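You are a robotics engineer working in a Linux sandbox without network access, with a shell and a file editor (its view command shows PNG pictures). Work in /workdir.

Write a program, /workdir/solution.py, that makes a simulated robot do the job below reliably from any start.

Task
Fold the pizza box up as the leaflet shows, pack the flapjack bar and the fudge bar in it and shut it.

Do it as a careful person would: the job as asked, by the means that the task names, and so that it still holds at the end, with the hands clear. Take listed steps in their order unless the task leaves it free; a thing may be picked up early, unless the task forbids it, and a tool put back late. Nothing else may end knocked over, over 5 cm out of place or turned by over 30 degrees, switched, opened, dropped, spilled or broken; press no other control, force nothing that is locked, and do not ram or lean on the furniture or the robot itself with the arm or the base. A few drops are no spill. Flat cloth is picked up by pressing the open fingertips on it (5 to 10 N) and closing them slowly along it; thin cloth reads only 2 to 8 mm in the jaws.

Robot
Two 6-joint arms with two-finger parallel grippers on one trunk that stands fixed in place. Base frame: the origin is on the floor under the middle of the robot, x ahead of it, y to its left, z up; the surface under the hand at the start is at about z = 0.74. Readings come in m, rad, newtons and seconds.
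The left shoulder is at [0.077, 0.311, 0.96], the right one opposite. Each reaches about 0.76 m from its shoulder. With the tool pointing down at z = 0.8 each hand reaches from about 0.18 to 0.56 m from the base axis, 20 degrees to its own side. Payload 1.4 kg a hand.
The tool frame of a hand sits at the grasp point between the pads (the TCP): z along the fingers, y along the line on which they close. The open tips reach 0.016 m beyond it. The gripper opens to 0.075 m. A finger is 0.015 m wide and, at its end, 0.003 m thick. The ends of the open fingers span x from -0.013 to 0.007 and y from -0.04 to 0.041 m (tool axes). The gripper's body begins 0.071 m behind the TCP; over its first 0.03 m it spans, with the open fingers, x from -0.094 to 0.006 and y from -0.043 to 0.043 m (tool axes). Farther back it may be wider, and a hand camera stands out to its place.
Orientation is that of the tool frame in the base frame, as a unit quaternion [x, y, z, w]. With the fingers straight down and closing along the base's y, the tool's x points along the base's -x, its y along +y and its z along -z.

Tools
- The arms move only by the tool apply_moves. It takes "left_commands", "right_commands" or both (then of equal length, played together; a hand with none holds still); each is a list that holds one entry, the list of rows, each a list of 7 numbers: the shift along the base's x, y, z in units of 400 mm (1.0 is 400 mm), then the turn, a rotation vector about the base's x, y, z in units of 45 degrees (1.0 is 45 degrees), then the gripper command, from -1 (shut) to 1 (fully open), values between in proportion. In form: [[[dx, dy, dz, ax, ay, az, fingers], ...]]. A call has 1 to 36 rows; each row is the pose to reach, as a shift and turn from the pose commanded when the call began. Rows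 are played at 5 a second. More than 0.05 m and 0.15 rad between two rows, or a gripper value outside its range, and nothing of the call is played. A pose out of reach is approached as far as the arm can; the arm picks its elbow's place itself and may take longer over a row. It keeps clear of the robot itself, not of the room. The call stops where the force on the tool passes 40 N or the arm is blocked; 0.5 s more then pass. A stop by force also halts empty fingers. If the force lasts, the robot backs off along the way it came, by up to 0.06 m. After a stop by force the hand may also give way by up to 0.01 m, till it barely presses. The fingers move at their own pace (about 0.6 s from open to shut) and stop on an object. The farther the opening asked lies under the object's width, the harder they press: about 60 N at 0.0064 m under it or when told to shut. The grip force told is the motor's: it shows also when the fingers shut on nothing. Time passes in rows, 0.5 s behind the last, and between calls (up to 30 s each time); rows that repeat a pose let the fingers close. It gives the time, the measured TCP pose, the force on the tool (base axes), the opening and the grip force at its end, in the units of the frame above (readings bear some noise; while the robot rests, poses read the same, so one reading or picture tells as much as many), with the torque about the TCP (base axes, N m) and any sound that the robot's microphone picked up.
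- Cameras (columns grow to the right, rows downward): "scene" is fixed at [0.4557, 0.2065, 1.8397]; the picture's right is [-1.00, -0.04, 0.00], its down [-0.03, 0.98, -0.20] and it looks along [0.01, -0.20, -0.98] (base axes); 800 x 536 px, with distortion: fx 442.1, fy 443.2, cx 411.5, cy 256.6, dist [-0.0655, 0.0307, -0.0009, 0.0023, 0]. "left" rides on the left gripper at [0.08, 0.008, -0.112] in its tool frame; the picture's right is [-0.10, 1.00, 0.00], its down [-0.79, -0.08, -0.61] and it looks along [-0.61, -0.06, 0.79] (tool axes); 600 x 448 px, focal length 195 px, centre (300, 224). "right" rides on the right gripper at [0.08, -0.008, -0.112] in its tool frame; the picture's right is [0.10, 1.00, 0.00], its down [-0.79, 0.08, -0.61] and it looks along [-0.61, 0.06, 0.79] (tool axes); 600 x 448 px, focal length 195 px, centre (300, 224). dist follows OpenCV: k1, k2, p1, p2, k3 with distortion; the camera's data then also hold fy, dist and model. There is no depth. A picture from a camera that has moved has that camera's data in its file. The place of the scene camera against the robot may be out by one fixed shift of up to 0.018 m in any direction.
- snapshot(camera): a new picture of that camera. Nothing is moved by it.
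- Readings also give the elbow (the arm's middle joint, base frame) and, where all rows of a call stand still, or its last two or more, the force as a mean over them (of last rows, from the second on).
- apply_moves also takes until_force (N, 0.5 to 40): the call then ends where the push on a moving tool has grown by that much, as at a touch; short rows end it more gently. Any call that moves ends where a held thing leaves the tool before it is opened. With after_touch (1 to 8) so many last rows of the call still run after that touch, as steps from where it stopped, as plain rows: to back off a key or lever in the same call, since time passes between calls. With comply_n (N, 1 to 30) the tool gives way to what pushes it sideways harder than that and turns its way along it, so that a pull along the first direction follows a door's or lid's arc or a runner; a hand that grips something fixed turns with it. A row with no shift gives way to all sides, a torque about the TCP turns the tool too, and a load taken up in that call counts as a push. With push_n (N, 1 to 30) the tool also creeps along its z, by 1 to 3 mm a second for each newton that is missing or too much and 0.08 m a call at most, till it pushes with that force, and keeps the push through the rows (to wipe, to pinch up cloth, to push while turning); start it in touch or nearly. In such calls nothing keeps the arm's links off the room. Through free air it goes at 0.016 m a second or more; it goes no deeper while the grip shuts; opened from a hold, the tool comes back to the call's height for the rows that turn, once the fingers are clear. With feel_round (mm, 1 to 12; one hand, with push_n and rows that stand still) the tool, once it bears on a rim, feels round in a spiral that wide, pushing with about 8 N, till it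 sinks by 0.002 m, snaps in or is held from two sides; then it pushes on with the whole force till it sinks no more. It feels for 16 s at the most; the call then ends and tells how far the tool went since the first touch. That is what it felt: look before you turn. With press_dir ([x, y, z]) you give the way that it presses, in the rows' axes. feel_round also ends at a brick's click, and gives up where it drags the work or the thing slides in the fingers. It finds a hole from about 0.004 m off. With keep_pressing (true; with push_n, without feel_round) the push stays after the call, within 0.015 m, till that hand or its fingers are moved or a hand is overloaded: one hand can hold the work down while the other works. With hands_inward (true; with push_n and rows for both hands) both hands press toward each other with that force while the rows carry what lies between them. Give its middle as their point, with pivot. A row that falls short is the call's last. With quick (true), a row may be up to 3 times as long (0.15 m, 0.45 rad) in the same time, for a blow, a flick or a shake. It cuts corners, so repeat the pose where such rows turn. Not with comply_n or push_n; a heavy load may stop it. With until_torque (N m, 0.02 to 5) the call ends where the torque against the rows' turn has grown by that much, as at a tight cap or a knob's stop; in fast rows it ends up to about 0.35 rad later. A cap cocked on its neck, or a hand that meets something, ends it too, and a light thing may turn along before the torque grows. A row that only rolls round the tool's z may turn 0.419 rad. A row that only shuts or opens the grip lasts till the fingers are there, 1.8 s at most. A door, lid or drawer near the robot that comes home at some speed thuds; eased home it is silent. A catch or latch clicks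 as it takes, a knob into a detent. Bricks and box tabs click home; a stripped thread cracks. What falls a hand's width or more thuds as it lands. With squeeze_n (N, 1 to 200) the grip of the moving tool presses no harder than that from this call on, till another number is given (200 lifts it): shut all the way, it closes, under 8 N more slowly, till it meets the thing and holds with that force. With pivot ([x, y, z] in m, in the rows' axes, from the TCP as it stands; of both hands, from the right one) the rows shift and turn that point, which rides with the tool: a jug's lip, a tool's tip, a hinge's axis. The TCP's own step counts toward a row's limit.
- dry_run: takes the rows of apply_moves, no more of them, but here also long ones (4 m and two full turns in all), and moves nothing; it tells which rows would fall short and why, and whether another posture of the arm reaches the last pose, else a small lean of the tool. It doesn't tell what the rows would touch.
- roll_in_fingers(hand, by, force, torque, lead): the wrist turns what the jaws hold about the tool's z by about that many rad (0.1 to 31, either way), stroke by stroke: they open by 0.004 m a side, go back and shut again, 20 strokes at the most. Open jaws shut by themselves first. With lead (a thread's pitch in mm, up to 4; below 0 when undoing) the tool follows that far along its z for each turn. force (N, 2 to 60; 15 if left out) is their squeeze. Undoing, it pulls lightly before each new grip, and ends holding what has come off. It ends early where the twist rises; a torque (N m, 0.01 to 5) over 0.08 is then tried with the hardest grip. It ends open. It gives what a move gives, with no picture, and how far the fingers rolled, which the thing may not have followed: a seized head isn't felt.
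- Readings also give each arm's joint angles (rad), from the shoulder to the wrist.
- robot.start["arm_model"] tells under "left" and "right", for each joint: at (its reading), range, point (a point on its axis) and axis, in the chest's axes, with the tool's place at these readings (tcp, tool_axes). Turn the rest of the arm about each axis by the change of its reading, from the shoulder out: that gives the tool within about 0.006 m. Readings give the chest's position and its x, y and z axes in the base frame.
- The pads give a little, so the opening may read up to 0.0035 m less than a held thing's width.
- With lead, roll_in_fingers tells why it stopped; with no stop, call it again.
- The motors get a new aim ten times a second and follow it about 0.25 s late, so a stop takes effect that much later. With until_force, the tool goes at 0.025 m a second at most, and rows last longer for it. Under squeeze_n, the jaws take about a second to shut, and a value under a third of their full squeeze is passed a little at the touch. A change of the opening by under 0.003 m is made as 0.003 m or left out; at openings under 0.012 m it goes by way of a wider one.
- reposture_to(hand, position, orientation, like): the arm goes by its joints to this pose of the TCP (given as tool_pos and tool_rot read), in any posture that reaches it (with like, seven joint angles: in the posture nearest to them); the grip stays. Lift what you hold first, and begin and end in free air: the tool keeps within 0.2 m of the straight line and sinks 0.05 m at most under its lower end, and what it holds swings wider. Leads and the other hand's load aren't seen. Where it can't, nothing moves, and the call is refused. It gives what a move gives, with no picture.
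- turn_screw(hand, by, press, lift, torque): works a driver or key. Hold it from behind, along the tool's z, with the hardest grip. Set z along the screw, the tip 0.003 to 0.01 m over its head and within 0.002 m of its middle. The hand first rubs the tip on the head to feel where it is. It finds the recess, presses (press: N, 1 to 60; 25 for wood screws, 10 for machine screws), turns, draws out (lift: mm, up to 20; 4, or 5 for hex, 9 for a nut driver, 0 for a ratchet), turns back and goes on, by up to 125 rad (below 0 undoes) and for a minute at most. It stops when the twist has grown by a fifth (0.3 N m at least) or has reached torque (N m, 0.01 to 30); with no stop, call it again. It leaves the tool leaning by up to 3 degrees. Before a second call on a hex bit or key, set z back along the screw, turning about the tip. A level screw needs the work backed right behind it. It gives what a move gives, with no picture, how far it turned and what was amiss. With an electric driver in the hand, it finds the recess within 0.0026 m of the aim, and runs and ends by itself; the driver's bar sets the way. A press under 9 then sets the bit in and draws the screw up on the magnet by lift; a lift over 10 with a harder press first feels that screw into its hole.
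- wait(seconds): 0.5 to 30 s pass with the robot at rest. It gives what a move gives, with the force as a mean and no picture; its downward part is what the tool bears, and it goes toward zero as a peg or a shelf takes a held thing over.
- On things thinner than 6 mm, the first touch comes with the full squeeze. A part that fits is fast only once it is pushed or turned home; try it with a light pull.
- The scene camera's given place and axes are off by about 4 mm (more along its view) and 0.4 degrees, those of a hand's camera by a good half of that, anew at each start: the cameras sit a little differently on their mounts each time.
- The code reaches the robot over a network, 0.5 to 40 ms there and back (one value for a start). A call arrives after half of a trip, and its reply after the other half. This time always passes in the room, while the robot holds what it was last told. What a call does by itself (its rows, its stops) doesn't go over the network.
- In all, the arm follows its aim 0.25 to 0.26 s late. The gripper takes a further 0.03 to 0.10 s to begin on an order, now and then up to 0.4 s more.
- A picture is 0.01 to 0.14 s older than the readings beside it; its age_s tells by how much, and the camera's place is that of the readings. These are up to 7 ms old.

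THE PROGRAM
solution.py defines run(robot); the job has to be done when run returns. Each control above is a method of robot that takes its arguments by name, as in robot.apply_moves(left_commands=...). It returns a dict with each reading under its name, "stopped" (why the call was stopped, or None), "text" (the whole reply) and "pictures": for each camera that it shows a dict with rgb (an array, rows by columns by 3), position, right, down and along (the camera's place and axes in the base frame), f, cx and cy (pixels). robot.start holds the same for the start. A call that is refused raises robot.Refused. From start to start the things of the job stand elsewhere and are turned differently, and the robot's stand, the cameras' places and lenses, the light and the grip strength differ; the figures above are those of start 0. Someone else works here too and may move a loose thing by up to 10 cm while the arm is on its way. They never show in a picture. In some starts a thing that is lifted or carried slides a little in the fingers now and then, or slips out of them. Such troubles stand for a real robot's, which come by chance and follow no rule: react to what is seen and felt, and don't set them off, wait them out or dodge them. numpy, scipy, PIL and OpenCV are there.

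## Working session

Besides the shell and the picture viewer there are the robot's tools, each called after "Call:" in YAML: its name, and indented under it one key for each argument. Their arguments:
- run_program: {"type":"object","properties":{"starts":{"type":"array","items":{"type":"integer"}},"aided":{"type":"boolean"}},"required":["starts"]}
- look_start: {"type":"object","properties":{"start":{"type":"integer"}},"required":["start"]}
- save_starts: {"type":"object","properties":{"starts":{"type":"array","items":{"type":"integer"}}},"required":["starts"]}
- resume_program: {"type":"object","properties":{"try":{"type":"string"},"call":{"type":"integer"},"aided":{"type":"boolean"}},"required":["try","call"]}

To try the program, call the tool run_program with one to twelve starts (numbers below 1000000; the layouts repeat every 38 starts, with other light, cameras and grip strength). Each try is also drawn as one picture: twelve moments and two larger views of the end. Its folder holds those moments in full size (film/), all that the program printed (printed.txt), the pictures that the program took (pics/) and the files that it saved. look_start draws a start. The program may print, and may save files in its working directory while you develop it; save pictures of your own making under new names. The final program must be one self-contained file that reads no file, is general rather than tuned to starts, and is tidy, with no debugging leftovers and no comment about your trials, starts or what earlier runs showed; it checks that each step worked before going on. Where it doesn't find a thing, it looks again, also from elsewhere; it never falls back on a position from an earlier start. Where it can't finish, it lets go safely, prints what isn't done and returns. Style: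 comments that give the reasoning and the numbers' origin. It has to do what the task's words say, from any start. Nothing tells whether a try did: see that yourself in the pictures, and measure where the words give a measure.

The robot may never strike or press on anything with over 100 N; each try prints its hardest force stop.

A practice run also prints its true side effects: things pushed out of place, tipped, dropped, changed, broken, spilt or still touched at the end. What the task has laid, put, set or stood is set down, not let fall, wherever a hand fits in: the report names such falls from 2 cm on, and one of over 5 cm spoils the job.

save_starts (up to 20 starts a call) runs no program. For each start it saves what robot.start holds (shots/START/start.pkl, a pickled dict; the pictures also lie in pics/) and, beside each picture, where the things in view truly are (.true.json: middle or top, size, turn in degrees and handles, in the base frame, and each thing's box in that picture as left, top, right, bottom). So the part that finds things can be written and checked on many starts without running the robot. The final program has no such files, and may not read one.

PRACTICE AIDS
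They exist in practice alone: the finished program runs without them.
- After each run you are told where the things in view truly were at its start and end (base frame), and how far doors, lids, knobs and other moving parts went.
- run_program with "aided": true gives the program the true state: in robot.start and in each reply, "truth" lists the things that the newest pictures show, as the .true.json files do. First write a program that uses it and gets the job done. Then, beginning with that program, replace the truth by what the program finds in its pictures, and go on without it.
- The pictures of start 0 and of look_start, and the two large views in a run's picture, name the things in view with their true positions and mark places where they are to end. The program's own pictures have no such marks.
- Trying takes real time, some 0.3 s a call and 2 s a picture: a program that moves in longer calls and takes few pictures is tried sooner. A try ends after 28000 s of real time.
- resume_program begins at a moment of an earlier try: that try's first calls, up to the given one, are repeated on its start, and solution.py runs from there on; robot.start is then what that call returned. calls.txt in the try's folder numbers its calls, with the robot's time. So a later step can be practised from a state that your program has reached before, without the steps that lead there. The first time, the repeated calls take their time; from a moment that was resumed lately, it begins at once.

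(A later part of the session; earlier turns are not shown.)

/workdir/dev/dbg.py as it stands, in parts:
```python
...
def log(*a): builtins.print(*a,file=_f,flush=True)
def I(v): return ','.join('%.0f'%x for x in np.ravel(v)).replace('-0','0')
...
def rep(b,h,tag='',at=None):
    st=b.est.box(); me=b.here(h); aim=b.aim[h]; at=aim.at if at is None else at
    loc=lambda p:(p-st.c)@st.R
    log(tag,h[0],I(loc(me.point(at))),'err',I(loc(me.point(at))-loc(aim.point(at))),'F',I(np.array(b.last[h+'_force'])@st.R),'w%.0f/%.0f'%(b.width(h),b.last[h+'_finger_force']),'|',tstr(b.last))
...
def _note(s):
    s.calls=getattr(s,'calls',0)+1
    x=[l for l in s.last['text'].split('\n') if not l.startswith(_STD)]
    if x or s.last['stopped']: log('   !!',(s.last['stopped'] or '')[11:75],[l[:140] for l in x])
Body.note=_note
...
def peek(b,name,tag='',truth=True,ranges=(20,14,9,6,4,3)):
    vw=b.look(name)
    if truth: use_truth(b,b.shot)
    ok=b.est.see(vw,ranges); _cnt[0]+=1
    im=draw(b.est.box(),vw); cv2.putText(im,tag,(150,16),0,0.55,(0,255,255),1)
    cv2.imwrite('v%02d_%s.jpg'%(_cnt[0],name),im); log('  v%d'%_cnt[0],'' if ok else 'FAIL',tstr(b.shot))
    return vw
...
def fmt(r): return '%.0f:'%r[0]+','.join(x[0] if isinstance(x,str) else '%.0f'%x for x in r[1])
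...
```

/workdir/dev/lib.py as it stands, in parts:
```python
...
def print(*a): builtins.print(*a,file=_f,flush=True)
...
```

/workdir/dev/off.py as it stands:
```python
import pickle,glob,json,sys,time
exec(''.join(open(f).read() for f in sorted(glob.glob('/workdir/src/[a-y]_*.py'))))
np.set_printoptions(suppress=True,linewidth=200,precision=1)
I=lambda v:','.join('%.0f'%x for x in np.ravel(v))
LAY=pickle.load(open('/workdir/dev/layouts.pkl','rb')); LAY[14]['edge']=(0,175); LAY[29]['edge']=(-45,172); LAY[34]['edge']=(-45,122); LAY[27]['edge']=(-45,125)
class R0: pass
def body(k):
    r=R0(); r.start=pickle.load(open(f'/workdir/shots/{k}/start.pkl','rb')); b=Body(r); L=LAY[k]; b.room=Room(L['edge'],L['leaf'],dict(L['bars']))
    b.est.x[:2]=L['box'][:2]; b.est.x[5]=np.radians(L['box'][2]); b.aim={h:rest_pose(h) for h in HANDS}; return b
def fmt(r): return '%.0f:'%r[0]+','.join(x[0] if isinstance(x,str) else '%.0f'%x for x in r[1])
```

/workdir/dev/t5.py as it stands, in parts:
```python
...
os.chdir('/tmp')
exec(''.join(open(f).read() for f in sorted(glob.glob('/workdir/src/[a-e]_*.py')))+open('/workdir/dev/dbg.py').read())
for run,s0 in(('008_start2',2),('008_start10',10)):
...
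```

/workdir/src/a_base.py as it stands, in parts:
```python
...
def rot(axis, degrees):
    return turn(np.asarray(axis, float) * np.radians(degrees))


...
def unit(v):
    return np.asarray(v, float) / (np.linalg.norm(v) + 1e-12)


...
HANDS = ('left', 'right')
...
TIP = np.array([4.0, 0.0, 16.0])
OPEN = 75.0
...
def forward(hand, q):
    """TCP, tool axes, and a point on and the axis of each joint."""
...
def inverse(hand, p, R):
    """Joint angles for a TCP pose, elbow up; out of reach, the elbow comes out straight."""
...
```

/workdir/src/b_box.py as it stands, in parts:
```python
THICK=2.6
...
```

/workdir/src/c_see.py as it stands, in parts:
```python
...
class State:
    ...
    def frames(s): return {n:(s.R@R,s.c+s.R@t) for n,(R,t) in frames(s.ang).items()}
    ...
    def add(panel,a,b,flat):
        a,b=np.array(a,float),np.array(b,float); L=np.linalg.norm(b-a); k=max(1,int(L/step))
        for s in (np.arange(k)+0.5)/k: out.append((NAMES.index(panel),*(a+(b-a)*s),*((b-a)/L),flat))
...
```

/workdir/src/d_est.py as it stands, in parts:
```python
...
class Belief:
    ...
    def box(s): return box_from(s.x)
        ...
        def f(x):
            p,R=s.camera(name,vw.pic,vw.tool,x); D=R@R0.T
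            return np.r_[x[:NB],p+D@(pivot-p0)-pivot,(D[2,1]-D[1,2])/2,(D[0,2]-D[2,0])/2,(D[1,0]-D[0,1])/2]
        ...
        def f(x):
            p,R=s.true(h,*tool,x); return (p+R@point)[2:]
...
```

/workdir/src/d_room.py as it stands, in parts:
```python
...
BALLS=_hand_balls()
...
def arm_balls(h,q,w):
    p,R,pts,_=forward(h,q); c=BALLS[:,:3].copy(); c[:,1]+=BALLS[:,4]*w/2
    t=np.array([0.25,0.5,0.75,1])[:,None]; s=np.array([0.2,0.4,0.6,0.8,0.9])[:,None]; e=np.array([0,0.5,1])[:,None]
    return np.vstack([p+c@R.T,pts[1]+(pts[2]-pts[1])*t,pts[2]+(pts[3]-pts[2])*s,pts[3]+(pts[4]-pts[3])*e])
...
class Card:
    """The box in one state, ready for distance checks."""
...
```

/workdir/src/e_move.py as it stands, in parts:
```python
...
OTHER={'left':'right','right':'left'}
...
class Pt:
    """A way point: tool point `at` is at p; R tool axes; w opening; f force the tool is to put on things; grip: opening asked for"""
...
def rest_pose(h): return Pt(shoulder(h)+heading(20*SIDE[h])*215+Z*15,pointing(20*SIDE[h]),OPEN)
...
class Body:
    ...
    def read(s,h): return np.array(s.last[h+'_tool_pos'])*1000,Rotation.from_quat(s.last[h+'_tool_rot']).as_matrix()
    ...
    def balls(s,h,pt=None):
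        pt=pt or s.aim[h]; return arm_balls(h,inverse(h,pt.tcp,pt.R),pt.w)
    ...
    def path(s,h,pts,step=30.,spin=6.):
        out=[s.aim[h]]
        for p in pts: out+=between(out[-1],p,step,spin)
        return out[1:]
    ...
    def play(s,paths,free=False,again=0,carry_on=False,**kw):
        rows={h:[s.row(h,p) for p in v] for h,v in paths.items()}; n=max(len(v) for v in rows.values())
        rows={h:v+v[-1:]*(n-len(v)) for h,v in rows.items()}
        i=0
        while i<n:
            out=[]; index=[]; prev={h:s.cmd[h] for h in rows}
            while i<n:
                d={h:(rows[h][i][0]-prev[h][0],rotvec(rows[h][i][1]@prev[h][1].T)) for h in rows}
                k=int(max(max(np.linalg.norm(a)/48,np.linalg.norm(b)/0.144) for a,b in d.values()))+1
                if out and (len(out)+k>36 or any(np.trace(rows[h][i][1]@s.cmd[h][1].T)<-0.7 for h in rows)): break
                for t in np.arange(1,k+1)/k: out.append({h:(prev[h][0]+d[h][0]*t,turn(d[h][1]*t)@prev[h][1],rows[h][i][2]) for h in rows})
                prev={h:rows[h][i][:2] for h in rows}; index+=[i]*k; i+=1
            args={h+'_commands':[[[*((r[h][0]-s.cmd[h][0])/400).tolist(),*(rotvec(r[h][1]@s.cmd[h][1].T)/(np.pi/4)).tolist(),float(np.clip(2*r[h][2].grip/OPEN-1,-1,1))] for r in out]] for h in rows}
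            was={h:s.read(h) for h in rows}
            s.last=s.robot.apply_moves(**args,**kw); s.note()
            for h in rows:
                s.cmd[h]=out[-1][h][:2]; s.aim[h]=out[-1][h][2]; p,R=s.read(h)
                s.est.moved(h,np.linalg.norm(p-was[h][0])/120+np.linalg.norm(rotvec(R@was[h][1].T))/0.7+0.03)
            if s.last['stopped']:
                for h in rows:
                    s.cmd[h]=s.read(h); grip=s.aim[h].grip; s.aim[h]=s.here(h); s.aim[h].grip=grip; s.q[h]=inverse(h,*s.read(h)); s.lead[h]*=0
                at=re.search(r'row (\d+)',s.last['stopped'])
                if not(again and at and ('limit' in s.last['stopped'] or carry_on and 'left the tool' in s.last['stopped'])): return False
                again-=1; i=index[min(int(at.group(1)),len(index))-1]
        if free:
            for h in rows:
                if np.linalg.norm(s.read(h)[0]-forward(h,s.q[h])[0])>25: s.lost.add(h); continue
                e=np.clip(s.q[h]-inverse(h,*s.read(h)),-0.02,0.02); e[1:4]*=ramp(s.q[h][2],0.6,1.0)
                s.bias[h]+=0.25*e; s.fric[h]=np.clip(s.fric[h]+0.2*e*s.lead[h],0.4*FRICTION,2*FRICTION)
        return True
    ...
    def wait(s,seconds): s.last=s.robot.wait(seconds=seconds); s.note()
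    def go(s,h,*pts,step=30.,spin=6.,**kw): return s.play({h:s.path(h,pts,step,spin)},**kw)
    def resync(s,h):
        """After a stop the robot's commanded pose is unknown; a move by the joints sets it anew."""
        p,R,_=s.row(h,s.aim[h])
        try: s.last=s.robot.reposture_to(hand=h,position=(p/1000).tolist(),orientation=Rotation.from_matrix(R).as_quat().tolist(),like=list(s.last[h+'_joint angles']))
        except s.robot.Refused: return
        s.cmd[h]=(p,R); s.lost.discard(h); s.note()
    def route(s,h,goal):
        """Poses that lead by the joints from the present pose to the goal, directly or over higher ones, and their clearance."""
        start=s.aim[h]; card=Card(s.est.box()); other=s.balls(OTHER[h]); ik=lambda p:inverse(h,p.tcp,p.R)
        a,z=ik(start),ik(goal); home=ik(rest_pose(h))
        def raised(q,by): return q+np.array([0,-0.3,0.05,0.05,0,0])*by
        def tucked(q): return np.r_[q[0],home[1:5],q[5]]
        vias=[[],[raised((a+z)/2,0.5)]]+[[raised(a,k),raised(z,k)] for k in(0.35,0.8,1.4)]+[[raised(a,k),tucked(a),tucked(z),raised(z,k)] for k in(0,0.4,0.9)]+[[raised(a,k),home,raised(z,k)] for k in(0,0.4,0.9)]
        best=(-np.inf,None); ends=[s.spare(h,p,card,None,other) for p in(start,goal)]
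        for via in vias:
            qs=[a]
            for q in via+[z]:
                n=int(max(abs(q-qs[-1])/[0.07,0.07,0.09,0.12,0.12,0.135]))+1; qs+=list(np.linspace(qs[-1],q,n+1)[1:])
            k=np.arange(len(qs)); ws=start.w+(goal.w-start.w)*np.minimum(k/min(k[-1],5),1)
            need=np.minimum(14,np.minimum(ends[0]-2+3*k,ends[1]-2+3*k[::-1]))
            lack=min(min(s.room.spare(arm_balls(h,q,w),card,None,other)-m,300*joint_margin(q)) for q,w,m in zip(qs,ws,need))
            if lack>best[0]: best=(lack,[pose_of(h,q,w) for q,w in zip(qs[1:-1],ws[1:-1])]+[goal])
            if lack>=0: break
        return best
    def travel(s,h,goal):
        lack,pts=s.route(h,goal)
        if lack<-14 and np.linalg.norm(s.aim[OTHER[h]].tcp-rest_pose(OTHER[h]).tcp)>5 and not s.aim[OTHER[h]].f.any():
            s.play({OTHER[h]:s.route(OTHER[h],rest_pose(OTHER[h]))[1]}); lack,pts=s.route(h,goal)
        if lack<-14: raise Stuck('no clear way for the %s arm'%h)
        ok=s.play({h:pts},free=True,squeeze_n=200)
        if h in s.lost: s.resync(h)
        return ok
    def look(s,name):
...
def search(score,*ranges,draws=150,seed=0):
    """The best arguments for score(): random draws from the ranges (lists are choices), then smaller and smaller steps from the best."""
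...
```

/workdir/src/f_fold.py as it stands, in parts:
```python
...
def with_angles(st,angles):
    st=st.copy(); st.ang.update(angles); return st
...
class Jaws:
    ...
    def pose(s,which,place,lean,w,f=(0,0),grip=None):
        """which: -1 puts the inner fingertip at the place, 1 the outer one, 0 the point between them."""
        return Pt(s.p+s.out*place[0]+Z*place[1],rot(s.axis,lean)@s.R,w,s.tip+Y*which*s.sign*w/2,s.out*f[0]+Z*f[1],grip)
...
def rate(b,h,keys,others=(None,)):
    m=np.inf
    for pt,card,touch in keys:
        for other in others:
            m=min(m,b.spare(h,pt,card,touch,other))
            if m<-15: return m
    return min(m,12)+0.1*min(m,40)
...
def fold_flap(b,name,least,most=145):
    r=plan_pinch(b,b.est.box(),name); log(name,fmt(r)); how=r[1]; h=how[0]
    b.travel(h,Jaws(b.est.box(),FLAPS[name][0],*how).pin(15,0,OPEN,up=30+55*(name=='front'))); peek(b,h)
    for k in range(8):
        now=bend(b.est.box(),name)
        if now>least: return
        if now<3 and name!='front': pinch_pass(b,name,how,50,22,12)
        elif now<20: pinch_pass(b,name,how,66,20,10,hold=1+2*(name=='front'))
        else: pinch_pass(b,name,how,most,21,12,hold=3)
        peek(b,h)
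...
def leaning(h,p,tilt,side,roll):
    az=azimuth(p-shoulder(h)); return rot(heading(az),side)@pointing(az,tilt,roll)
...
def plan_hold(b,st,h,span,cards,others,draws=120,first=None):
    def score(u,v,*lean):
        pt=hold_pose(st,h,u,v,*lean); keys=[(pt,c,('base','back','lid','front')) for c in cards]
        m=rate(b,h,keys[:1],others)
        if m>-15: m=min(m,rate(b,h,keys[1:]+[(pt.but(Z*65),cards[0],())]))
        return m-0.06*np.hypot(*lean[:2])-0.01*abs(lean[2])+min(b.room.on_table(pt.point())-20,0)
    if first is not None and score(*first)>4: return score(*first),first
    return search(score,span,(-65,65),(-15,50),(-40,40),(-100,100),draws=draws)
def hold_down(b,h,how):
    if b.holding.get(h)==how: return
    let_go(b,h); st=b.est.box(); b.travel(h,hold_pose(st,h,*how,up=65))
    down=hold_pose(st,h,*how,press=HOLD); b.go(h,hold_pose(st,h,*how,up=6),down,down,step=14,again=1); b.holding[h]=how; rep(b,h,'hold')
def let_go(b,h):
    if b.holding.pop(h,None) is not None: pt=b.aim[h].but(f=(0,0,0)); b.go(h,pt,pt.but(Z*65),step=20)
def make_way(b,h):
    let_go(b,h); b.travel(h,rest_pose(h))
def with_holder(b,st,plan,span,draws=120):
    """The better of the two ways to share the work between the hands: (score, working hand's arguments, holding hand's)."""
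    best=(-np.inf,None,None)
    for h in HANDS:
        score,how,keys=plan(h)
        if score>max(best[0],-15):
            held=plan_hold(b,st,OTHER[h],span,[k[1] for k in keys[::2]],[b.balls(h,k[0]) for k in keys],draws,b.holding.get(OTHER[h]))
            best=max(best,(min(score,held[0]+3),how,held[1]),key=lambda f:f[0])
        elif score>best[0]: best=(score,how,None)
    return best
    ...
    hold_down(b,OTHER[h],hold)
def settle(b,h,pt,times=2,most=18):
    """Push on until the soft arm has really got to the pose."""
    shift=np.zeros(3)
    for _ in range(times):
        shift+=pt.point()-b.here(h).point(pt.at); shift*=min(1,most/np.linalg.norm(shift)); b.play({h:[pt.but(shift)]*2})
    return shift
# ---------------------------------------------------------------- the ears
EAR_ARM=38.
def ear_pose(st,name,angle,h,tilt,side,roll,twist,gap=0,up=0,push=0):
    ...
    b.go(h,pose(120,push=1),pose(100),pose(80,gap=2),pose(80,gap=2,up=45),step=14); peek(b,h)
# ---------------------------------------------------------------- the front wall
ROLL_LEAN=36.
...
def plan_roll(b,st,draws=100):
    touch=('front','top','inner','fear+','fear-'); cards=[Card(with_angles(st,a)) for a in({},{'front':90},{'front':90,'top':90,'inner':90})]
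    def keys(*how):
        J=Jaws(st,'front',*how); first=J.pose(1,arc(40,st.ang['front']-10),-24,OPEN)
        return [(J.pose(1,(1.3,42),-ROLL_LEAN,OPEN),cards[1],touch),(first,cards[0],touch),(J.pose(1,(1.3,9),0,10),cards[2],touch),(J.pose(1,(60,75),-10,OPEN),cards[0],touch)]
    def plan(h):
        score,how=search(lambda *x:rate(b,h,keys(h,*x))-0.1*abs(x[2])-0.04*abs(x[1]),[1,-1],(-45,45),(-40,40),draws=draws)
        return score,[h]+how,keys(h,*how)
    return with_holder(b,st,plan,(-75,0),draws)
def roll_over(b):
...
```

Call:
run_program:
  starts: [27,29]
  aided: true

```text
start 27: the program ran to its end; ended at 473 s after 214 calls; force stops 1, the hardest at 40 N; side effects: stall box is still touched; picture: runs/026_start27/film.png
truly, at the start (base frame, m): pizza box middle [0.403, -0.056, 0.741], turned 145.0 degrees; flapjack bar middle [0.604, 0.123, 0.748], turned 158.0 degrees; pizza box inside top [0.402, -0.058, 0.743], turned 145.0 degrees; fudge bar middle [0.723, 0.187, 0.748], turned 107.0 degrees; pizza box back wall middle [0.334, -0.153, 0.741], turned to -0.0 degrees (shut 90.0, open 0.0); pizza box right back ear middle [0.243, -0.087, 0.741], turned to 0.0 degrees (shut 90.0, open 0.0); pizza box right front ear middle [0.378, 0.105, 0.741], turned to -0.0 degrees (shut 90.0, open 0.0); pizza box right side middle [0.31, 0.009, 0.741], turned to 0.0 degrees (shut 90.0, open 0.0); pizza box left back ear middle [0.427, -0.217, 0.741], turned to 0.0 degrees (shut 90.0, open 0.0); pizza box lid middle [0.269, -0.245, 0.741], turned to 0.0 degrees (shut 90.0, open 0.0); pizza box right lid wing middle [0.183, -0.189, 0.741], turned to 0.0 degrees (shut 90.0, open 0.0); pizza box left side middle [0.495, -0.122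, 0.741], turned to 0.0 degrees (shut 90.0, open 0.0); pizza box inner wall middle [0.505, 0.089, 0.741], turned to -0.0 degrees (shut 90.0, open 0.0); pizza box wall top middle [0.488, 0.065, 0.741], turned to -0.0 degrees (shut 90.0, open 0.0); pizza box front wall middle [0.471, 0.04, 0.741], turned to -0.0 degrees (shut 90.0, open 0.0); pizza box left lid wing middle [0.351, -0.307, 0.741], turned to 0.0 degrees (shut 90.0, open 0.0)
truly, at the end (base frame, m): pizza box middle [0.356, -0.174, 0.741], turned 153.0 degrees; flapjack bar middle [0.604, 0.107, 0.748], turned 169.0 degrees; pizza box inside top [0.356, -0.175, 0.743], turned 153.0 degrees; fudge bar middle [0.723, 0.187, 0.748], turned 107.0 degrees; pizza box right back ear middle [0.221, -0.236, 0.768], turned to 0.6 degrees (shut 90.0, open 0.0); pizza box back wall middle [0.302, -0.279, 0.742], turned to 0.0 degrees (shut 90.0, open 0.0); pizza box right side middle [0.275, -0.132, 0.768], turned to 79.6 degrees (shut 90.0, open 0.0); pizza box left front ear middle [0.462, -0.125, 0.778], turned to 82.1 degrees (shut 90.0, open 0.0); pizza box front wall middle [0.411, -0.069, 0.742], turned to 0.0 degrees (shut 90.0, open 0.0); pizza box wall top middle [0.425, -0.042, 0.742], turned to -0.1 degrees (shut 90.0, open 0.0); pizza box right front ear middle [0.329, -0.027, 0.767], turned to -1.3 degrees (shut 90.0, open 0.0); pizza box inner wall middle [0.438, -0.016, 0.742], turned to 0.2 degrees (shut 90.0, open 0.0); pizza box left back ear middle [0.378, -0.286, 0.778], turned to 88.2 degrees (shut 90.0, open 0.0); pizza box left side middle [0.443, -0.219, 0.766], turned to 65.3 degrees (shut 90.0, open 0.0); pizza box right lid wing middle [0.157, -0.335, 0.742], turned to 0.1 degrees (shut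 90.0, open 0.0); pizza box lid middle [0.25, -0.379, 0.742], turned to -0.0 degrees (shut 90.0, open 0.0)
truly, parts that move: pizza box back wall turns from 90 (shut) to 0 (open) degrees: -0 at the start, -0 to 0.1 on the way, 0 at the end; pizza box right back ear turns from 90 (shut) to 0 (open) degrees: 0 at the start, -5.5 to 1.5 on the way, 0.6 at the end; pizza box right front ear turns from 90 (shut) to 0 (open) degrees: -0 at the start, -5.5 to 1.1 on the way, -1.3 at the end; pizza box right side turns from 90 (shut) to 0 (open) degrees: 0 at the start, 0 to 137.3 on the way, 79.6 at the end; pizza box left back ear turns from 90 (shut) to 0 (open) degrees: 0 at the start, -4.7 to 166 on the way, 88.2 at the end; pizza box lid turns from 90 (shut) to 0 (open) degrees: 0 at the start, -0.1 to 0 on the way, -0 at the end; pizza box right lid wing turns from 90 (shut) to 0 (open) degrees: 0 at the start, 0 to 0.1 on the way, 0.1 at the end; pizza box left side turns from 90 (shut) to 0 (open) degrees: 0 at the start, 0 to 136.9 on the way, 65.3 at the end

start 29: the program crashed; ended at 233 s after 105 calls; force stops 0; side effects: stall box back is still touched; picture: runs/026_start29/film.png
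truly, at the start (base frame, m): pizza box middle [0.406, -0.162, 0.741], turned 153.0 degrees; flapjack bar middle [0.417, 0.118, 0.748], turned -122.0 degrees; pizza box inside top [0.405, -0.164, 0.743], turned 153.0 degrees; fudge bar middle [0.642, 0.001, 0.748], turned -149.0 degrees; pizza box back wall middle [0.352, -0.268, 0.741], turned to -0.0 degrees (shut 90.0, open 0.0); pizza box right back ear middle [0.252, -0.216, 0.741], turned to 0.0 degrees (shut 90.0, open 0.0); pizza box right side middle [0.305, -0.111, 0.741], turned to 0.0 degrees (shut 90.0, open 0.0); pizza box lid middle [0.301, -0.369, 0.741], turned to 0.0 degrees (shut 90.0, open 0.0); pizza box right lid wing middle [0.208, -0.325, 0.741], turned to 0.0 degrees (shut 90.0, open 0.0); pizza box left back ear middle [0.453, -0.318, 0.741], turned to 0.0 degrees (shut 90.0, open 0.0); pizza box left side middle [0.507, -0.214, 0.741], turned to 0.0 degrees (shut 90.0, open 0.0); pizza box left lid wing middle [0.391, -0.418, 0.741], turned to 0.0 degrees (shut 90.0, open 0.0); pizza box front wall middle [0.459, -0.057, 0.741], turned to -0.0 degrees (shut 90.0, open 0.0); pizza box lid flap middle [0.252, -0.465, 0.741], turned to 0.0 degrees (shut 90.0, open 0.0); pizza box right front ear middle [0.358, -0.007, 0.741], turned to -0.0 degrees (shut 90.0, open 0.0); leaflet middle [0.538, -0.464, 0.873], turned -132.0 degrees
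truly, at the end (base frame, m): pizza box middle [0.392, -0.205, 0.742], turned 152.0 degrees; flapjack bar middle [0.413, 0.123, 0.748], turned -129.0 degrees; pizza box inside top [0.391, -0.207, 0.743], turned 152.0 degrees; fudge bar middle [0.642, 0.001, 0.748], turned -149.0 degrees; pizza box back wall middle [0.336, -0.309, 0.741], turned to -0.0 degrees (shut 90.0, open 0.0); pizza box right back ear middle [0.255, -0.264, 0.767], turned to -1.3 degrees (shut 90.0, open 0.0); pizza box lid middle [0.282, -0.408, 0.742], turned to 0.0 degrees (shut 90.0, open 0.0); pizza box right lid wing middle [0.19, -0.363, 0.742], turned to 0.1 degrees (shut 90.0, open 0.0); pizza box left back ear middle [0.417, -0.352, 0.767], turned to -0.2 degrees (shut 90.0, open 0.0); pizza box right side middle [0.311, -0.161, 0.768], turned to 78.2 degrees (shut 90.0, open 0.0); pizza box left side middle [0.473, -0.249, 0.768], turned to 78.4 degrees (shut 90.0, open 0.0); pizza box left lid wing middle [0.371, -0.461, 0.742], turned to 0.0 degrees (shut 90.0, open 0.0); pizza box lid flap middle [0.23, -0.504, 0.742], turned to 0.0 degrees (shut 90.0, open 0.0); pizza box left front ear middle [0.493, -0.153, 0.773], turned to 78.2 degrees (shut 90.0, open 0.0); pizza box front wall middle [0.449, -0.101, 0.742], turned to -0.0 degrees (shut 90.0, open 0.0); pizza box right front ear middle [0.367, -0.058, 0.767], turned to -1.3 degrees (shut 90.0, open 0.0)
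truly, parts that move: pizza box back wall turns from 90 (shut) to 0 (open) degrees: -0 at the start, -0.1 to 0.2 on the way, -0 at the end; pizza box right back ear turns from 90 (shut) to 0 (open) degrees: 0 at the start, -1.5 to 0 on the way, -1.3 at the end; pizza box right side turns from 90 (shut) to 0 (open) degrees: 0 at the start, 0 to 135.1 on the way, 78.2 at the end; pizza box lid turns from 90 (shut) to 0 (open) degrees: 0 at the start, -0.3 to 0.1 on the way, 0 at the end; pizza box right lid wing turns from 90 (shut) to 0 (open) degrees: 0 at the start, 0 to 0.1 on the way, 0.1 at the end; pizza box left back ear turns from 90 (shut) to 0 (open) degrees: 0 at the start, -7.7 to 0 on the way, -0.2 at the end; pizza box left side turns from 90 (shut) to 0 (open) degrees: 0 at the start, 0 to 138.4 on the way, 78.4 at the end; pizza box left lid wing turns from 90 (shut) to 0 (open) degrees: 0 at the start, 0 to 0 on the way, 0 at the end
Traceback (most recent call last):
  File "solution.py", line 986, in run
    for n in('fear-','fear+','bear-','bear+'): fold_ear(b,n)
                                               ~~~~~~~~^^^^^
  File "solution.py", line 840, in fold_ear
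    st=b.est.box(); b.travel(h,ear_pose(st,name,st.ang[name],*how,gap=8,up=45)); peek(b,h)
                    ~~~~~~~~^^^^^^^^^^^^^^^^^^^^^^^^^^^^^^^^^^^^^^^^^^^^^^^^^^^
  File "solution.py", line 683, in travel
    if lack<-14: raise Stuck('no clear way for the %s arm'%h)
                 ^^^^^^^^^^^^^^^^^^^^^^^^^^^^^^^^^^^^^^^^^^^^
<run_path>.Stuck: no clear way for the right arm
```

```bash
cd /workdir; cat runs/026_start27/out.txt; echo; cat runs/026_start29/out.txt
```

```text
  v1  B403,-56,55
  v2  
  v3  
  v4  
side- 13:r,-1,2,-0
  v5  
d17 50,34,65 r 0,-61,-6 err -2,9,-9 F 4,0,19 w49/0 | 
  v6  
d17 50,33,65 r -1,-59,-7 err -3,11,-9 F -1,1,19 w46/0 | side-=4
  v7  
d17 66,44,61 r 1,-64,-11 err -1,6,-14 F 3,0,18 w36/0 | side-=9
  v8  
d18 66,41,61 r 0,-67,-6 err -2,2,-8 F 0,-1,20 w49/15 | side-=45 B397,-53,56
  v9  side-=20
d20 84,46,56 r 2,-66,-6 err 0,1,-8 F 1,-2,21 w47/4 | side-=69 B389,-48,56
  v10  side-=36
d27 145,46,18 r 1,-58,-5 err -1,2,-8 F -2,-1,21 w11/6 | side-=136 fear-=-3 bear-=-3
  v11  side-=77 fear-=-1 bear-=-1
side+ 13:r,1,-4,-0
  v12  
d17 50,34,65 r -8,67,-3 err -3,-3,-5 F 4,3,16 w55/0 | side+=14
  v13  
d19 66,38,61 r -12,71,-3 err -8,3,-6 F -1,3,16 w48/10 | side+=46 B394,-54,56
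  v14  side+=22
d21 145,46,15 r -18,80,11 err -14,14,9 F 4,5,19 w45/9 | side+=71 B401,-68,56
  v15  side+=37
d28 145,46,19 r -21,65,-4 err -17,6,-6 F 1,3,14 w7/2 | side+=135 fear+=-2 bear+=-2 B401,-73,56
  v16  side+=74
   !! row 7 (right hand): the force on the tool passed its limit at 40 []
d36 145,46,24 r -19,56,-3 err -14,5,-5 F 3,3,13 w15/3 | side+=137 fear+=-5 bear+=-5
  v17  side+=80 fear+=-1 bear+=-1 B403,-77,55
CHECKPOINT sides t 148.6
52
inner -2:l,1,19,-9
  v18  
   !!  ['left hand out of reach, approached as far as the arm can: row 7 (row 7: the arm would meet the other arm; short by 0.005 m and 0.0 rad)']
d11 50,39,66 l 140,23,-3 err 6,4,-5 F -3,-1,22 w69/11 | 
  v19  B404,-73,55
   !!  ["left hand out of reach, approached as far as the arm can: row 2 (row 2: the arm can't take that pose from this posture; short by 0.015 m and"]
d11 50,39,66 l 174,29,-5 err 40,10,-8 F 3,-4,20 w40/0 | 
  v20  
d11 50,39,66 l 161,18,-5 err 27,0,-8 F 2,-4,19 w40/0 | 
  v21  B398,-77,56
d11 50,39,66 l 179,23,-5 err 45,5,-7 F 3,-4,19 w42/0 | 
  v22  
d11 50,39,66 l 183,25,-3 err 49,6,-6 F 5,-5,18 w41/0 | 
  v23  B390,-86,57
d11 50,39,66 l 183,23,-3 err 50,5,-6 F 5,-4,18 w41/0 | 
  v24  B386,-92,57
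   !!  ['left hand out of reach, approached as far as the arm can: row 21 (row 21: the arm would meet the other arm; short by 0.004 m and 0.035 rad)']
d11 50,39,66 l 181,21,-2 err 47,2,-4 F 4,-4,18 w41/0 | 
  v25  B382,-96,58
d11 50,39,66 l 181,19,-1 err 47,0,-4 F 4,-4,17 w40/0 | 
  v26  B377,-101,59
CHECKPOINT inner t 214.4
77
fear- 13:r,9,0,100,0 -112,-21,32,8,88
hold l -113,-14,-7 err -1,7,-10 F 3,7,24 w0/40 | 
  v27  B380,-105,59
swept r 81,-78,60 err 15,-12,7 F 8,-1,-1 w0/43 | side-=79 fear-=126 B382,-110,58
settled r 58,-64,50 err -7,-7,0 F -1,0,1 w0/44 | side-=70 fear-=147
  v28  fear-=83
fear+ 15:l,-1,0,0,0 -147,14,0,-1,-79
hold r -152,16,2 err -4,2,0 F -1,-2,23 w0/42 | 
  v29  
swept l 66,74,54 err 0,11,2 F -1,-8,2 w0/39 | side+=121 fear+=1
settled l 66,67,50 err 1,22,-2 F 3,7,0 w0/39 | side+=129
  v30  side+=80
bear- 14:r,0,0,10,0 67,46,1,0,-19
hold l 65,53,0 err -2,6,-3 F -2,-5,18 w0/38 | 
  v31  
swept r -77,-72,62 err -11,-1,8 F -7,2,3 w0/43 | side-=84 bear-=150
settled r -63,-71,49 err 3,-6,1 F 3,-2,0 w0/43 | side-=66 bear-=157
  v32  bear-=89
bear+ 13:r,-13,6,14,0 104,54,10,-11,-2
hold l 107,60,0 err 3,5,-3 F -1,0,21 w0/39 | 
  v33  
swept r -92,76,63 err -26,14,11 F -10,1,4 w0/40 | side+=101 fear+=-1 bear+=2
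   !!  ['right hand out of reach, approached as far as the arm can: row 1 (row 1: the arm would meet the other arm; short by 0.017 m and 0.017 rad)']
settled r -91,76,63 err -40,22,18 F -8,1,4 w0/41 | 
  v34  side+=80
CHECKPOINT ears t 327.0
119
front 12:r,1,57,-0
  v35  
d11 64,46,64 r 68,63,-10 err -12,6,-13 F 3,1,12 w38/0 | 
  v36  B384,-116,59
d11 64,46,64 r 70,64,-10 err -10,7,-12 F 4,2,12 w38/0 | 
  v37  B383,-122,59
d11 64,46,64 r 71,60,-11 err -9,3,-13 F 3,2,13 w40/0 | 
  v38  B379,-132,60
d11 64,46,64 r 72,59,-10 err -8,2,-13 F 3,1,15 w39/0 | 
  v39  B375,-142,60
d11 64,46,64 r 72,57,-11 err -8,0,-13 F 2,1,15 w38/0 | 
  v40  B369,-151,61
d11 64,46,64 r 72,58,-10 err -8,1,-13 F 1,2,18 w39/0 | 
  v41  B364,-162,62
d11 64,46,64 r 73,62,-9 err -7,5,-12 F 0,1,18 w37/0 | 
  v42  
d11 64,46,64 r 72,56,-11 err -8,0,-14 F 0,0,18 w38/0 | B362,-167,62
  v43  B358,-174,63
CHECKPOINT front t 443.7
155
roll 4:l,1,1,-11 -68,61,6,28,9
hold r -83,67,1 err -15,6,-2 F 2,-1,19 w0/42 | 
  v44  
under l 149,2,3 err 3,0,20 F 1,3,8 w75/0 | 
up l 56,16,53 err -36,15,11 F 2,7,-1 w75/0 | 
  v45  
half l 50,21,34 err -44,18,3 F 2,4,0 w45/0 | 
  v46  
down l 38,15,32 err -55,14,6 F 2,5,2 w9/0 | 
  v47  
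squeeze l 73,7,9 err -20,6,-1 F -2,-2,-1 w0/31 | 
 l 73,7,9 err -20,6,-1 F -2,-3,-1 w0/31 | 
  v48  
CHECKPOINT roll t 472.6
166

  v1  B406,-162,63
  v2  
  v3  
  v4  
side- 13:r,-1,1,-0
  v5  
d17 50,34,65 r 2,-61,-9 err 1,9,-12 F -1,0,15 w41/0 | side-=6
  v6  
d17 66,42,61 r 5,-71,-6 err 4,-2,-9 F -2,-3,14 w49/14 | side-=48
  v7  side-=22 B396,-158,64
d21 145,46,15 r 6,-84,7 err 5,-19,4 F -3,-5,21 w46/8 | side-=79
  v8  side-=42 B388,-153,64
d31 145,46,20 r 4,-56,-6 err 3,0,-8 F -2,0,19 w14/4 | side-=138 fear-=-5 bear-=-5
  v9  side-=78 fear-=-0 bear-=-0
side+ 13:r,1,-1,-5
  v10  
d17 50,34,65 r -7,67,-6 err -6,-2,-9 F 4,-3,13 w39/0 | side+=5
  v11  
d17 66,43,61 r -9,70,-6 err -8,1,-8 F 5,-2,11 w41/0 | side+=16 B383,-152,64
  v12  
d19 66,37,61 r -9,74,-3 err -8,6,-5 F 0,3,13 w50/11 | side+=45 B387,-156,64
  v13  side+=20
d20 84,46,56 r -11,75,-2 err -10,8,-5 F 1,4,12 w47/8 | side+=66 B393,-163,63
  v14  side+=34
d26 145,46,18 r -17,70,-4 err -16,9,-7 F -2,4,11 w6/0 | side+=133 side-=71 B395,-168,63
  v15  side+=72
d36 145,46,24 r -15,60,-4 err -14,9,-6 F 0,4,10 w15/0 | side+=135
  v16  side+=78
CHECKPOINT sides t 138.8
48
inner -2:r,1,24,-5
  v17  
d11 50,39,66 r 135,25,-9 err 1,1,-12 F 5,1,11 w48/0 | top=8
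  v18  B397,-176,62
d11 66,46,63 r 141,24,-7 err 8,0,-10 F 4,1,11 w49/6 | top=29 inner=32
  v19  top=8 inner=12 B393,-185,63
d14 66,37,63 r 129,25,-4 err -2,1,-7 F 2,2,13 w54/2 | top=32 inner=36
  v20  top=9 inner=14 B388,-197,63
d16 82,46,59 r 124,26,-7 err -5,2,-10 F -1,1,19 w48/0 | top=34 inner=62
  v21  top=16 inner=42
d39 145,46,25 r 100,29,-6 err -6,5,-8 F -6,0,21 w18/0 | top=40 inner=123
  v22  top=19 inner=71
CHECKPOINT inner t 194.8
68
fear- 13:r,3,-0,-100,0 -50,38,29,4,24
hold l -48,45,-4 err 2,7,-7 F 1,1,23 w0/38 | 
  v23  
swept r 78,-84,66 err 12,-13,13 F 6,-3,3 w0/39 | side-=78 fear-=120
settled r 73,-79,63 err 16,-19,21 F 0,3,6 w0/38 | side-=84 fear-=138
  v24  side-=78 fear-=78
fear+ 13:r,0,-0,-88,0 -133,30,43,-2,26
hold l -133,32,-7 err 0,2,-9 F 5,5,22 w0/38 | B392,-205,62
```

View /workdir/runs/026_start27/film.png

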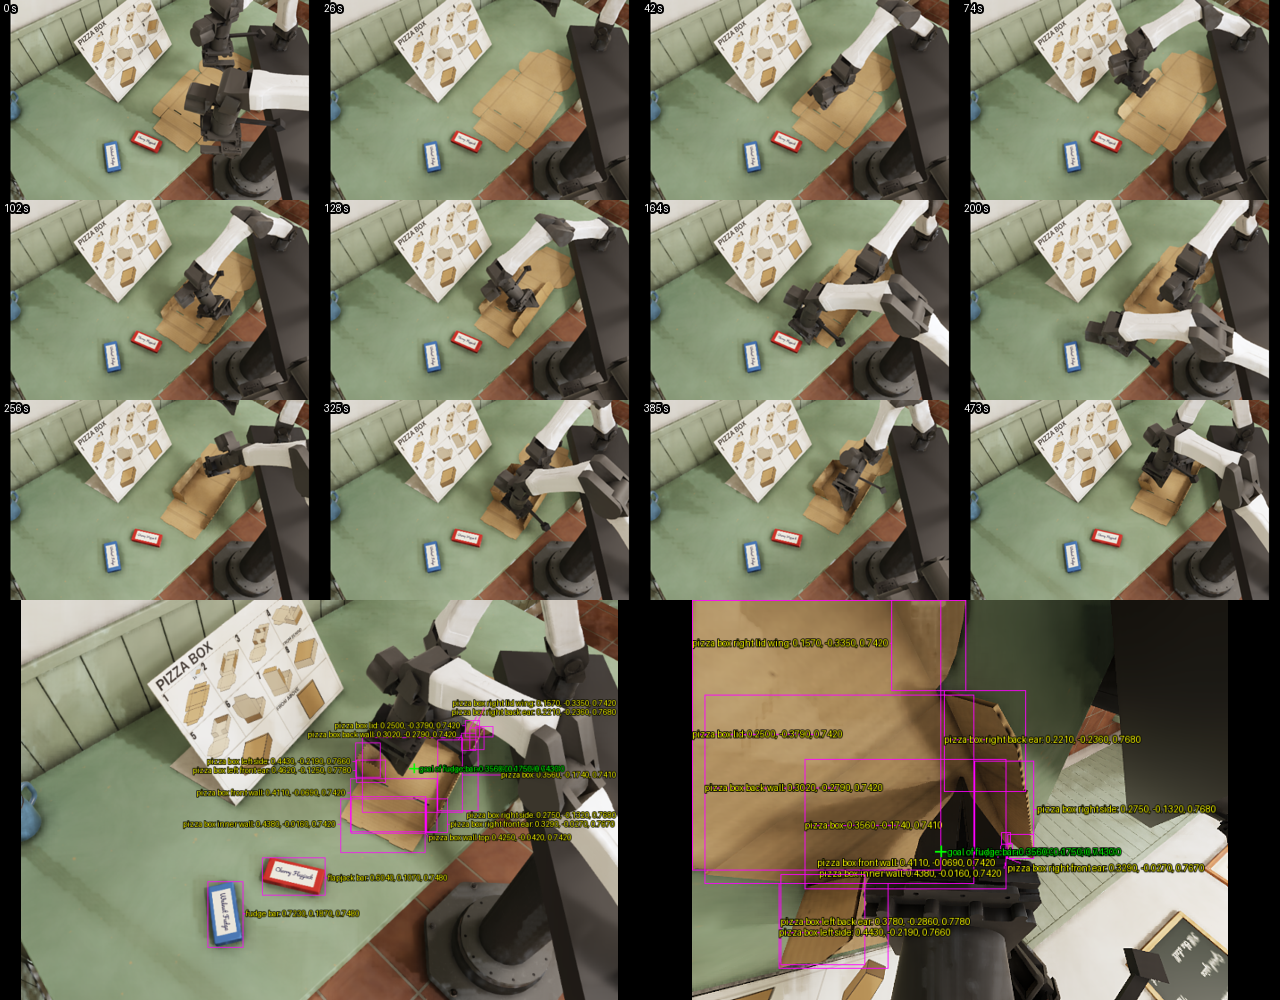

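```bash
cd /workdir; python3 - <<'E'
import re
s=open('src/e_move.py').read()
s=s.replace("""            if s.last['stopped']:
                for h in rows:""","""            for h in rows:
                short=re.search(h+r' hand out of reach[^:]*:([^(]*)',s.last['text'])
                if short and str(len(out)) in re.findall(r'\\d+',short.group(1)): s.lost.add(h); s.cmd[h]=(s.read(h)[0]+4*Z,s.read(h)[1])
            if s.last['stopped']:
                for h in rows:""")
s=s.replace("""                if np.linalg.norm(s.read(h)[0]-forward(h,s.q[h])[0])>25: s.lost.add(h); continue
""","""                if h in s.lost or np.linalg.norm(s.read(h)[0]-forward(h,s.q[h])[0])>25: s.resync(h); continue
""")
s=s.replace("""        ok=s.play({h:pts},free=True,squeeze_n=200)
        if h in s.lost: s.resync(h)
        return ok""","""        return s.play({h:pts},free=True,squeeze_n=200)""")
s=s.replace("""    def route(s,h,goal):""","""    def route(s,h,goal,start=None,other=None):""")
s=s.replace("""start=s.aim[h]; card=Card(s.est.box()); other=s.balls(OTHER[h]);""","""start=start or s.aim[h]; card=Card(s.est.box()); other=s.balls(OTHER[h],other);""")
s=s.replace("""    def travel(s,h,goal):
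""","""    def at_rest(s,h): return np.linalg.norm(s.aim[h].tcp-rest_pose(h).tcp)<5
    def travel(s,h,goal):
""")
s=s.replace("np.linalg.norm(s.aim[OTHER[h]].tcp-rest_pose(OTHER[h]).tcp)>5 and not","not s.at_rest(OTHER[h]) and not")
open('src/e_move.py','w').write(s)

s=open('src/f_fold.py').read()
s=s.replace("""how=r[1]; h=how[0]
    b.travel(h,Jaws""","""how=r[1]; h=how[0]
    for g in HANDS: let_go(b,g)
    make_way(b,OTHER[h]); b.travel(h,Jaws""")
s=s.replace("""    let_go(b,h); b.travel(h,rest_pose(h))
""","""    let_go(b,h)
    if not b.at_rest(h): b.travel(h,rest_pose(h))
""")
a=s.index("def with_holder"); z=s.index("def settle")
s=s[:a]+'''def with_holder(b,st,plan,span,usual,draws=120):
    """The better of the two ways to share the work between the hands: (score, working hand's arguments, holding hand's). The first key is where the work begins."""
    best=(-np.inf,None,None)
    for h in (usual,OTHER[usual]):
        if best[0]>9: break
        score,how,keys=plan(h); score-=3*(h!=usual)
        if score>max(best[0],-15):
            q0,q1=(inverse(h,p.tcp,p.R) for p in(rest_pose(h),keys[0][0]))
            others=[b.balls(h,k[0]) for k in keys]+[arm_balls(h,q0+(q1-q0)*t,OPEN) for t in(0.4,0.7)]
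            held=plan_hold(b,st,OTHER[h],span,[k[1] for k in keys[1::2]],others,draws,b.holding.get(OTHER[h]))
            best=max(best,(min(score,held[0]+3),how,held[1]),key=lambda f:f[0])
        elif score>best[0]: best=(score,how,None)
    return best
def take_hold(b,h,hold):
    let_go(b,h)
    if b.holding.get(OTHER[h])!=hold: let_go(b,OTHER[h]); make_way(b,h)
    hold_down(b,OTHER[h],hold)
'''+s[z:]
a=s.index("EAR_ARM=38."); z=s.index("# ---------------------------------------------------------------- the front wall")
s=s[:a]+'''SHUT=BALLS[BALLS[:,4]!=0]
EAR_ARM,EAR_LOW=42.,20.
def ear_touch(st,name,angle,h,tilt,side,roll,twist):
    """Shut fingers against the outer face of an ear: the fingertip's place, the tool's axes, the way to push, and where on the ear they bear (from its crease, above the side's)."""
    su,sv=(1 if name[0]=='f' else -1),(1 if name[-1]=='+' else -1)
    R=rot(Z,-su*sv*twist*(angle-70))@leaning(h,st.c+st.R@[88.2*su,86.6*sv,0],tilt,side,roll)
    F,t=with_angles(st,{name:angle}).frames()[name]; L=(SHUT[:,:3]-TIP+4*X)@R.T@F; r=SHUT[:,3]
    along,up=EAR_ARM+su*L[:,0],EAR_LOW+sv*L[:,1]
    deep=np.where((along<60+0.7*r)&(up<51+0.7*r),L[:,2]+r,-99); i=deep.argmax(); soft=np.exp((deep-deep[i])/2)
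    return t+F@[(88.2+EAR_ARM)*su,(86.6+EAR_LOW)*sv,-deep[i]-THICK/2],R,unit(F[:,2]*[1,1,0]),soft@along/soft.sum(),soft@up/soft.sum(),deep[i]
def ear_pose(st,name,angle,*how,gap=0,up=0,push=0):
    p,R,n=ear_touch(st,name,angle,*how)[:3]
    return Pt(p-n*gap+Z*up,R,0,TIP-4*X,n*push)
def plan_ear(b,st,name,draws=100):
    touch=(name,); start=st.ang[name]; cards=[Card(with_angles(st,{name:a})) for a in(start,70,140)]
    def keys(*how): return [(ear_pose(st,name,start,*how,gap=9,up=55),cards[0],()),(ear_pose(st,name,start+8,*how),cards[0],touch),(ear_pose(st,name,70,*how),cards[1],touch),(ear_pose(st,name,140,*how),cards[2],touch)]
    def tipping(*how):
        """A push high on the ear and near its crease tips the side wall instead of folding the ear."""
        bear=np.array([ear_touch(st,name,a,*how)[3:] for a in(20,130)])
        return [9,5]@np.maximum(bear[:,1]/np.maximum(bear[:,0],10)-0.55,0)+0.25*np.maximum(bear[:,2]-9,0).sum()
    def plan(h):
        score,how=search(lambda *x:rate(b,h,keys(h,*x))-tipping(h,*x)-0.04*np.hypot(*x[:2]),(-20,45),(-35,35),(-100,100),(0,0.9),draws=draws)
        return score,[h]+how,keys(h,*how)
    return with_holder(b,st,plan,(-300,70) if name[0]=='f' else (-70,130),'left' if name[0]=='f' else 'right',draws)
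def fold_ear(b,name,goal=142):
    r=plan_ear(b,b.est.box(),name); log(name,fmt(r),'%.1f'%r[1][-1],'hold',I(r[2])); _,how,hold=r; h=how[0]; take_hold(b,h,hold)
    st=b.est.box(); b.travel(h,ear_pose(st,name,st.ang[name],*how,gap=9,up=55)); peek(b,h)
    st=b.est.box(); start=st.ang[name]; pose=lambda a,**k:ear_pose(st,name,a,*how,**k)
    rows=b.path(h,[pose(start,gap=9,up=55),pose(start,gap=9),pose(start)],step=14)
    rows+=[pose(a,push=0.8+2.6*a/140) for a in np.linspace(start,goal,int((goal-start)/10)+2)[1:]]
    b.play({h:rows}); rep(b,h,'swept'); settle(b,h,rows[-1],most=12); rep(b,h,'settled'); b.wait(2)
    b.go(h,pose(120,push=1),pose(100),pose(80,gap=3),pose(80,gap=3,up=55),step=14); peek(b,h)
'''+s[z:]
s=s.replace("return with_holder(b,st,plan,(-75,0),draws)","return with_holder(b,st,plan,(-130,0),'left',draws)")
s=s.replace("return [(J.pose(1,(1.3,42),-ROLL_LEAN,OPEN),cards[1],touch),(first,cards[0],touch),(J.pose(1,(1.3,9),0,10),cards[2],touch),(J.pose(1,(60,75),-10,OPEN),cards[0],touch)]",
"return [(J.pose(1,(60,75),-10,OPEN),cards[0],touch),(J.pose(1,(1.3,42),-ROLL_LEAN,OPEN),cards[1],touch),(first,cards[0],touch),(J.pose(1,(1.3,9),0,10),cards[2],touch)]")
open('src/f_fold.py','w').write(s)
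s=open('dev/dbg.py').read()
s=s.replace("[l[:140] for l in x]","[l.replace('hand out of reach, approached as far as the arm can','OOR')[:130] for l in x]")
open('dev/dbg.py','w').write(s)
E
cat > dev/t10.py <<'E'
exec(open('/workdir/dev/off.py').read())
for k in map(int,sys.argv[1:]):
    b=body(k); st=with_angles(b.est.box(),{'side+':79,'side-':79,'top':19,'inner':71}); t=time.time(); out=[]
    for n in('fear-','fear+','bear-','bear+'):
        r=plan_ear(b,st,n); out.append(n+' '+fmt(r)+'(%.1f)'%r[1][-1]+' '+'/'.join(I(ear_touch(st,n,a,*r[1])[3:]) for a in(20,130))); st.ang[n]=82
    print(k,' | '.join(out),'%.0fs'%(time.time()-t))
E
python3 dev/t10.py 27 29 2 10 1 0 26; cat runs/026_start29/calls.txt | sed -n '88,96p' | cut -c1-150
```

```text
27 fear- -11:l,32,3,-43,0(0.3) 53,51,42/56,45,16 | fear+ 8:l,35,-16,17,1(0.9) 41,33,3/40,25,4 | bear- 12:r,28,31,-61,1(0.5) 44,24,5/41,23,2 | bear+ 5:r,19,24,55,0(0.1) 56,49,22/45,34,4 8s
29 fear- -3:r,10,-13,-93,0(0.0) 43,50,26/51,47,15 | fear+ 9:l,41,0,33,1(0.8) 42,35,5/40,26,3 | bear- 11:r,27,27,-4,1(0.8) 46,31,4/43,24,2 | bear+ 6:r,7,35,71,0(0.0) 57,48,23/44,29,4 8s
2 fear- -8:l,32,-2,-53,0(0.3) 50,51,42/59,49,17 | fear+ 9:l,27,-30,-18,1(0.9) 42,35,5/41,25,3 | bear- 11:r,36,21,-47,1(0.7) 43,25,3/41,24,3 | bear+ 1:r,10,24,45,0(0.2) 48,48,29/51,45,12 8s
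10 fear- -0:l,11,13,47,0(0.1) 44,51,22/46,43,8 | fear+ 2:l,17,-20,-64,1(0.5) 43,49,16/42,42,8 | bear- 12:r,20,30,-68,0(0.5) 44,25,5/42,23,3 | bear+ -11:l,8,-23,-31,0(0.0) 44,50,28/51,43,10 8s
1 fear- -4:r,20,-17,-70,0(0.3) 45,48,30/49,48,14 | fear+ 8:l,40,2,35,1(0.8) 42,36,5/40,26,3 | bear- 12:r,13,30,-70,1(0.5) 45,25,4/42,23,3 | bear+ 5:r,6,35,70,0(0.0) 57,48,24/44,29,4 9s
0 fear- -7:r,29,-5,-21,0(0.2) 41,48,29/57,48,14 | fear+ 8:l,37,-16,5,1(0.8) 43,36,5/40,26,3 | bear- 10:r,35,27,-9,0(0.3) 52,33,7/41,25,3 | bear+ 6:r,14,35,62,0(0.1) 58,47,24/44,28,4 8s
26 fear- -4:r,7,16,44,1(0.9) 42,52,21/42,39,10 | fear+ 2:l,36,3,-31,0(0.3) 39,42,8/36,47,12 | bear- 12:r,16,35,-66,0(0.3) 52,29,6/42,23,3 | bear+ 11:r,15,35,-72,0(0.4) 48,28,4/41,23,3 8s
88 192.0 s wait
89 194.8 s apply_moves
90 194.8 s snapshot
91 199.8 s apply_moves
92 204.6 s apply_moves
93 206.9 s apply_moves
94 210.7 s apply_moves
95 210.7 s snapshot
96 214.9 s apply_moves
```

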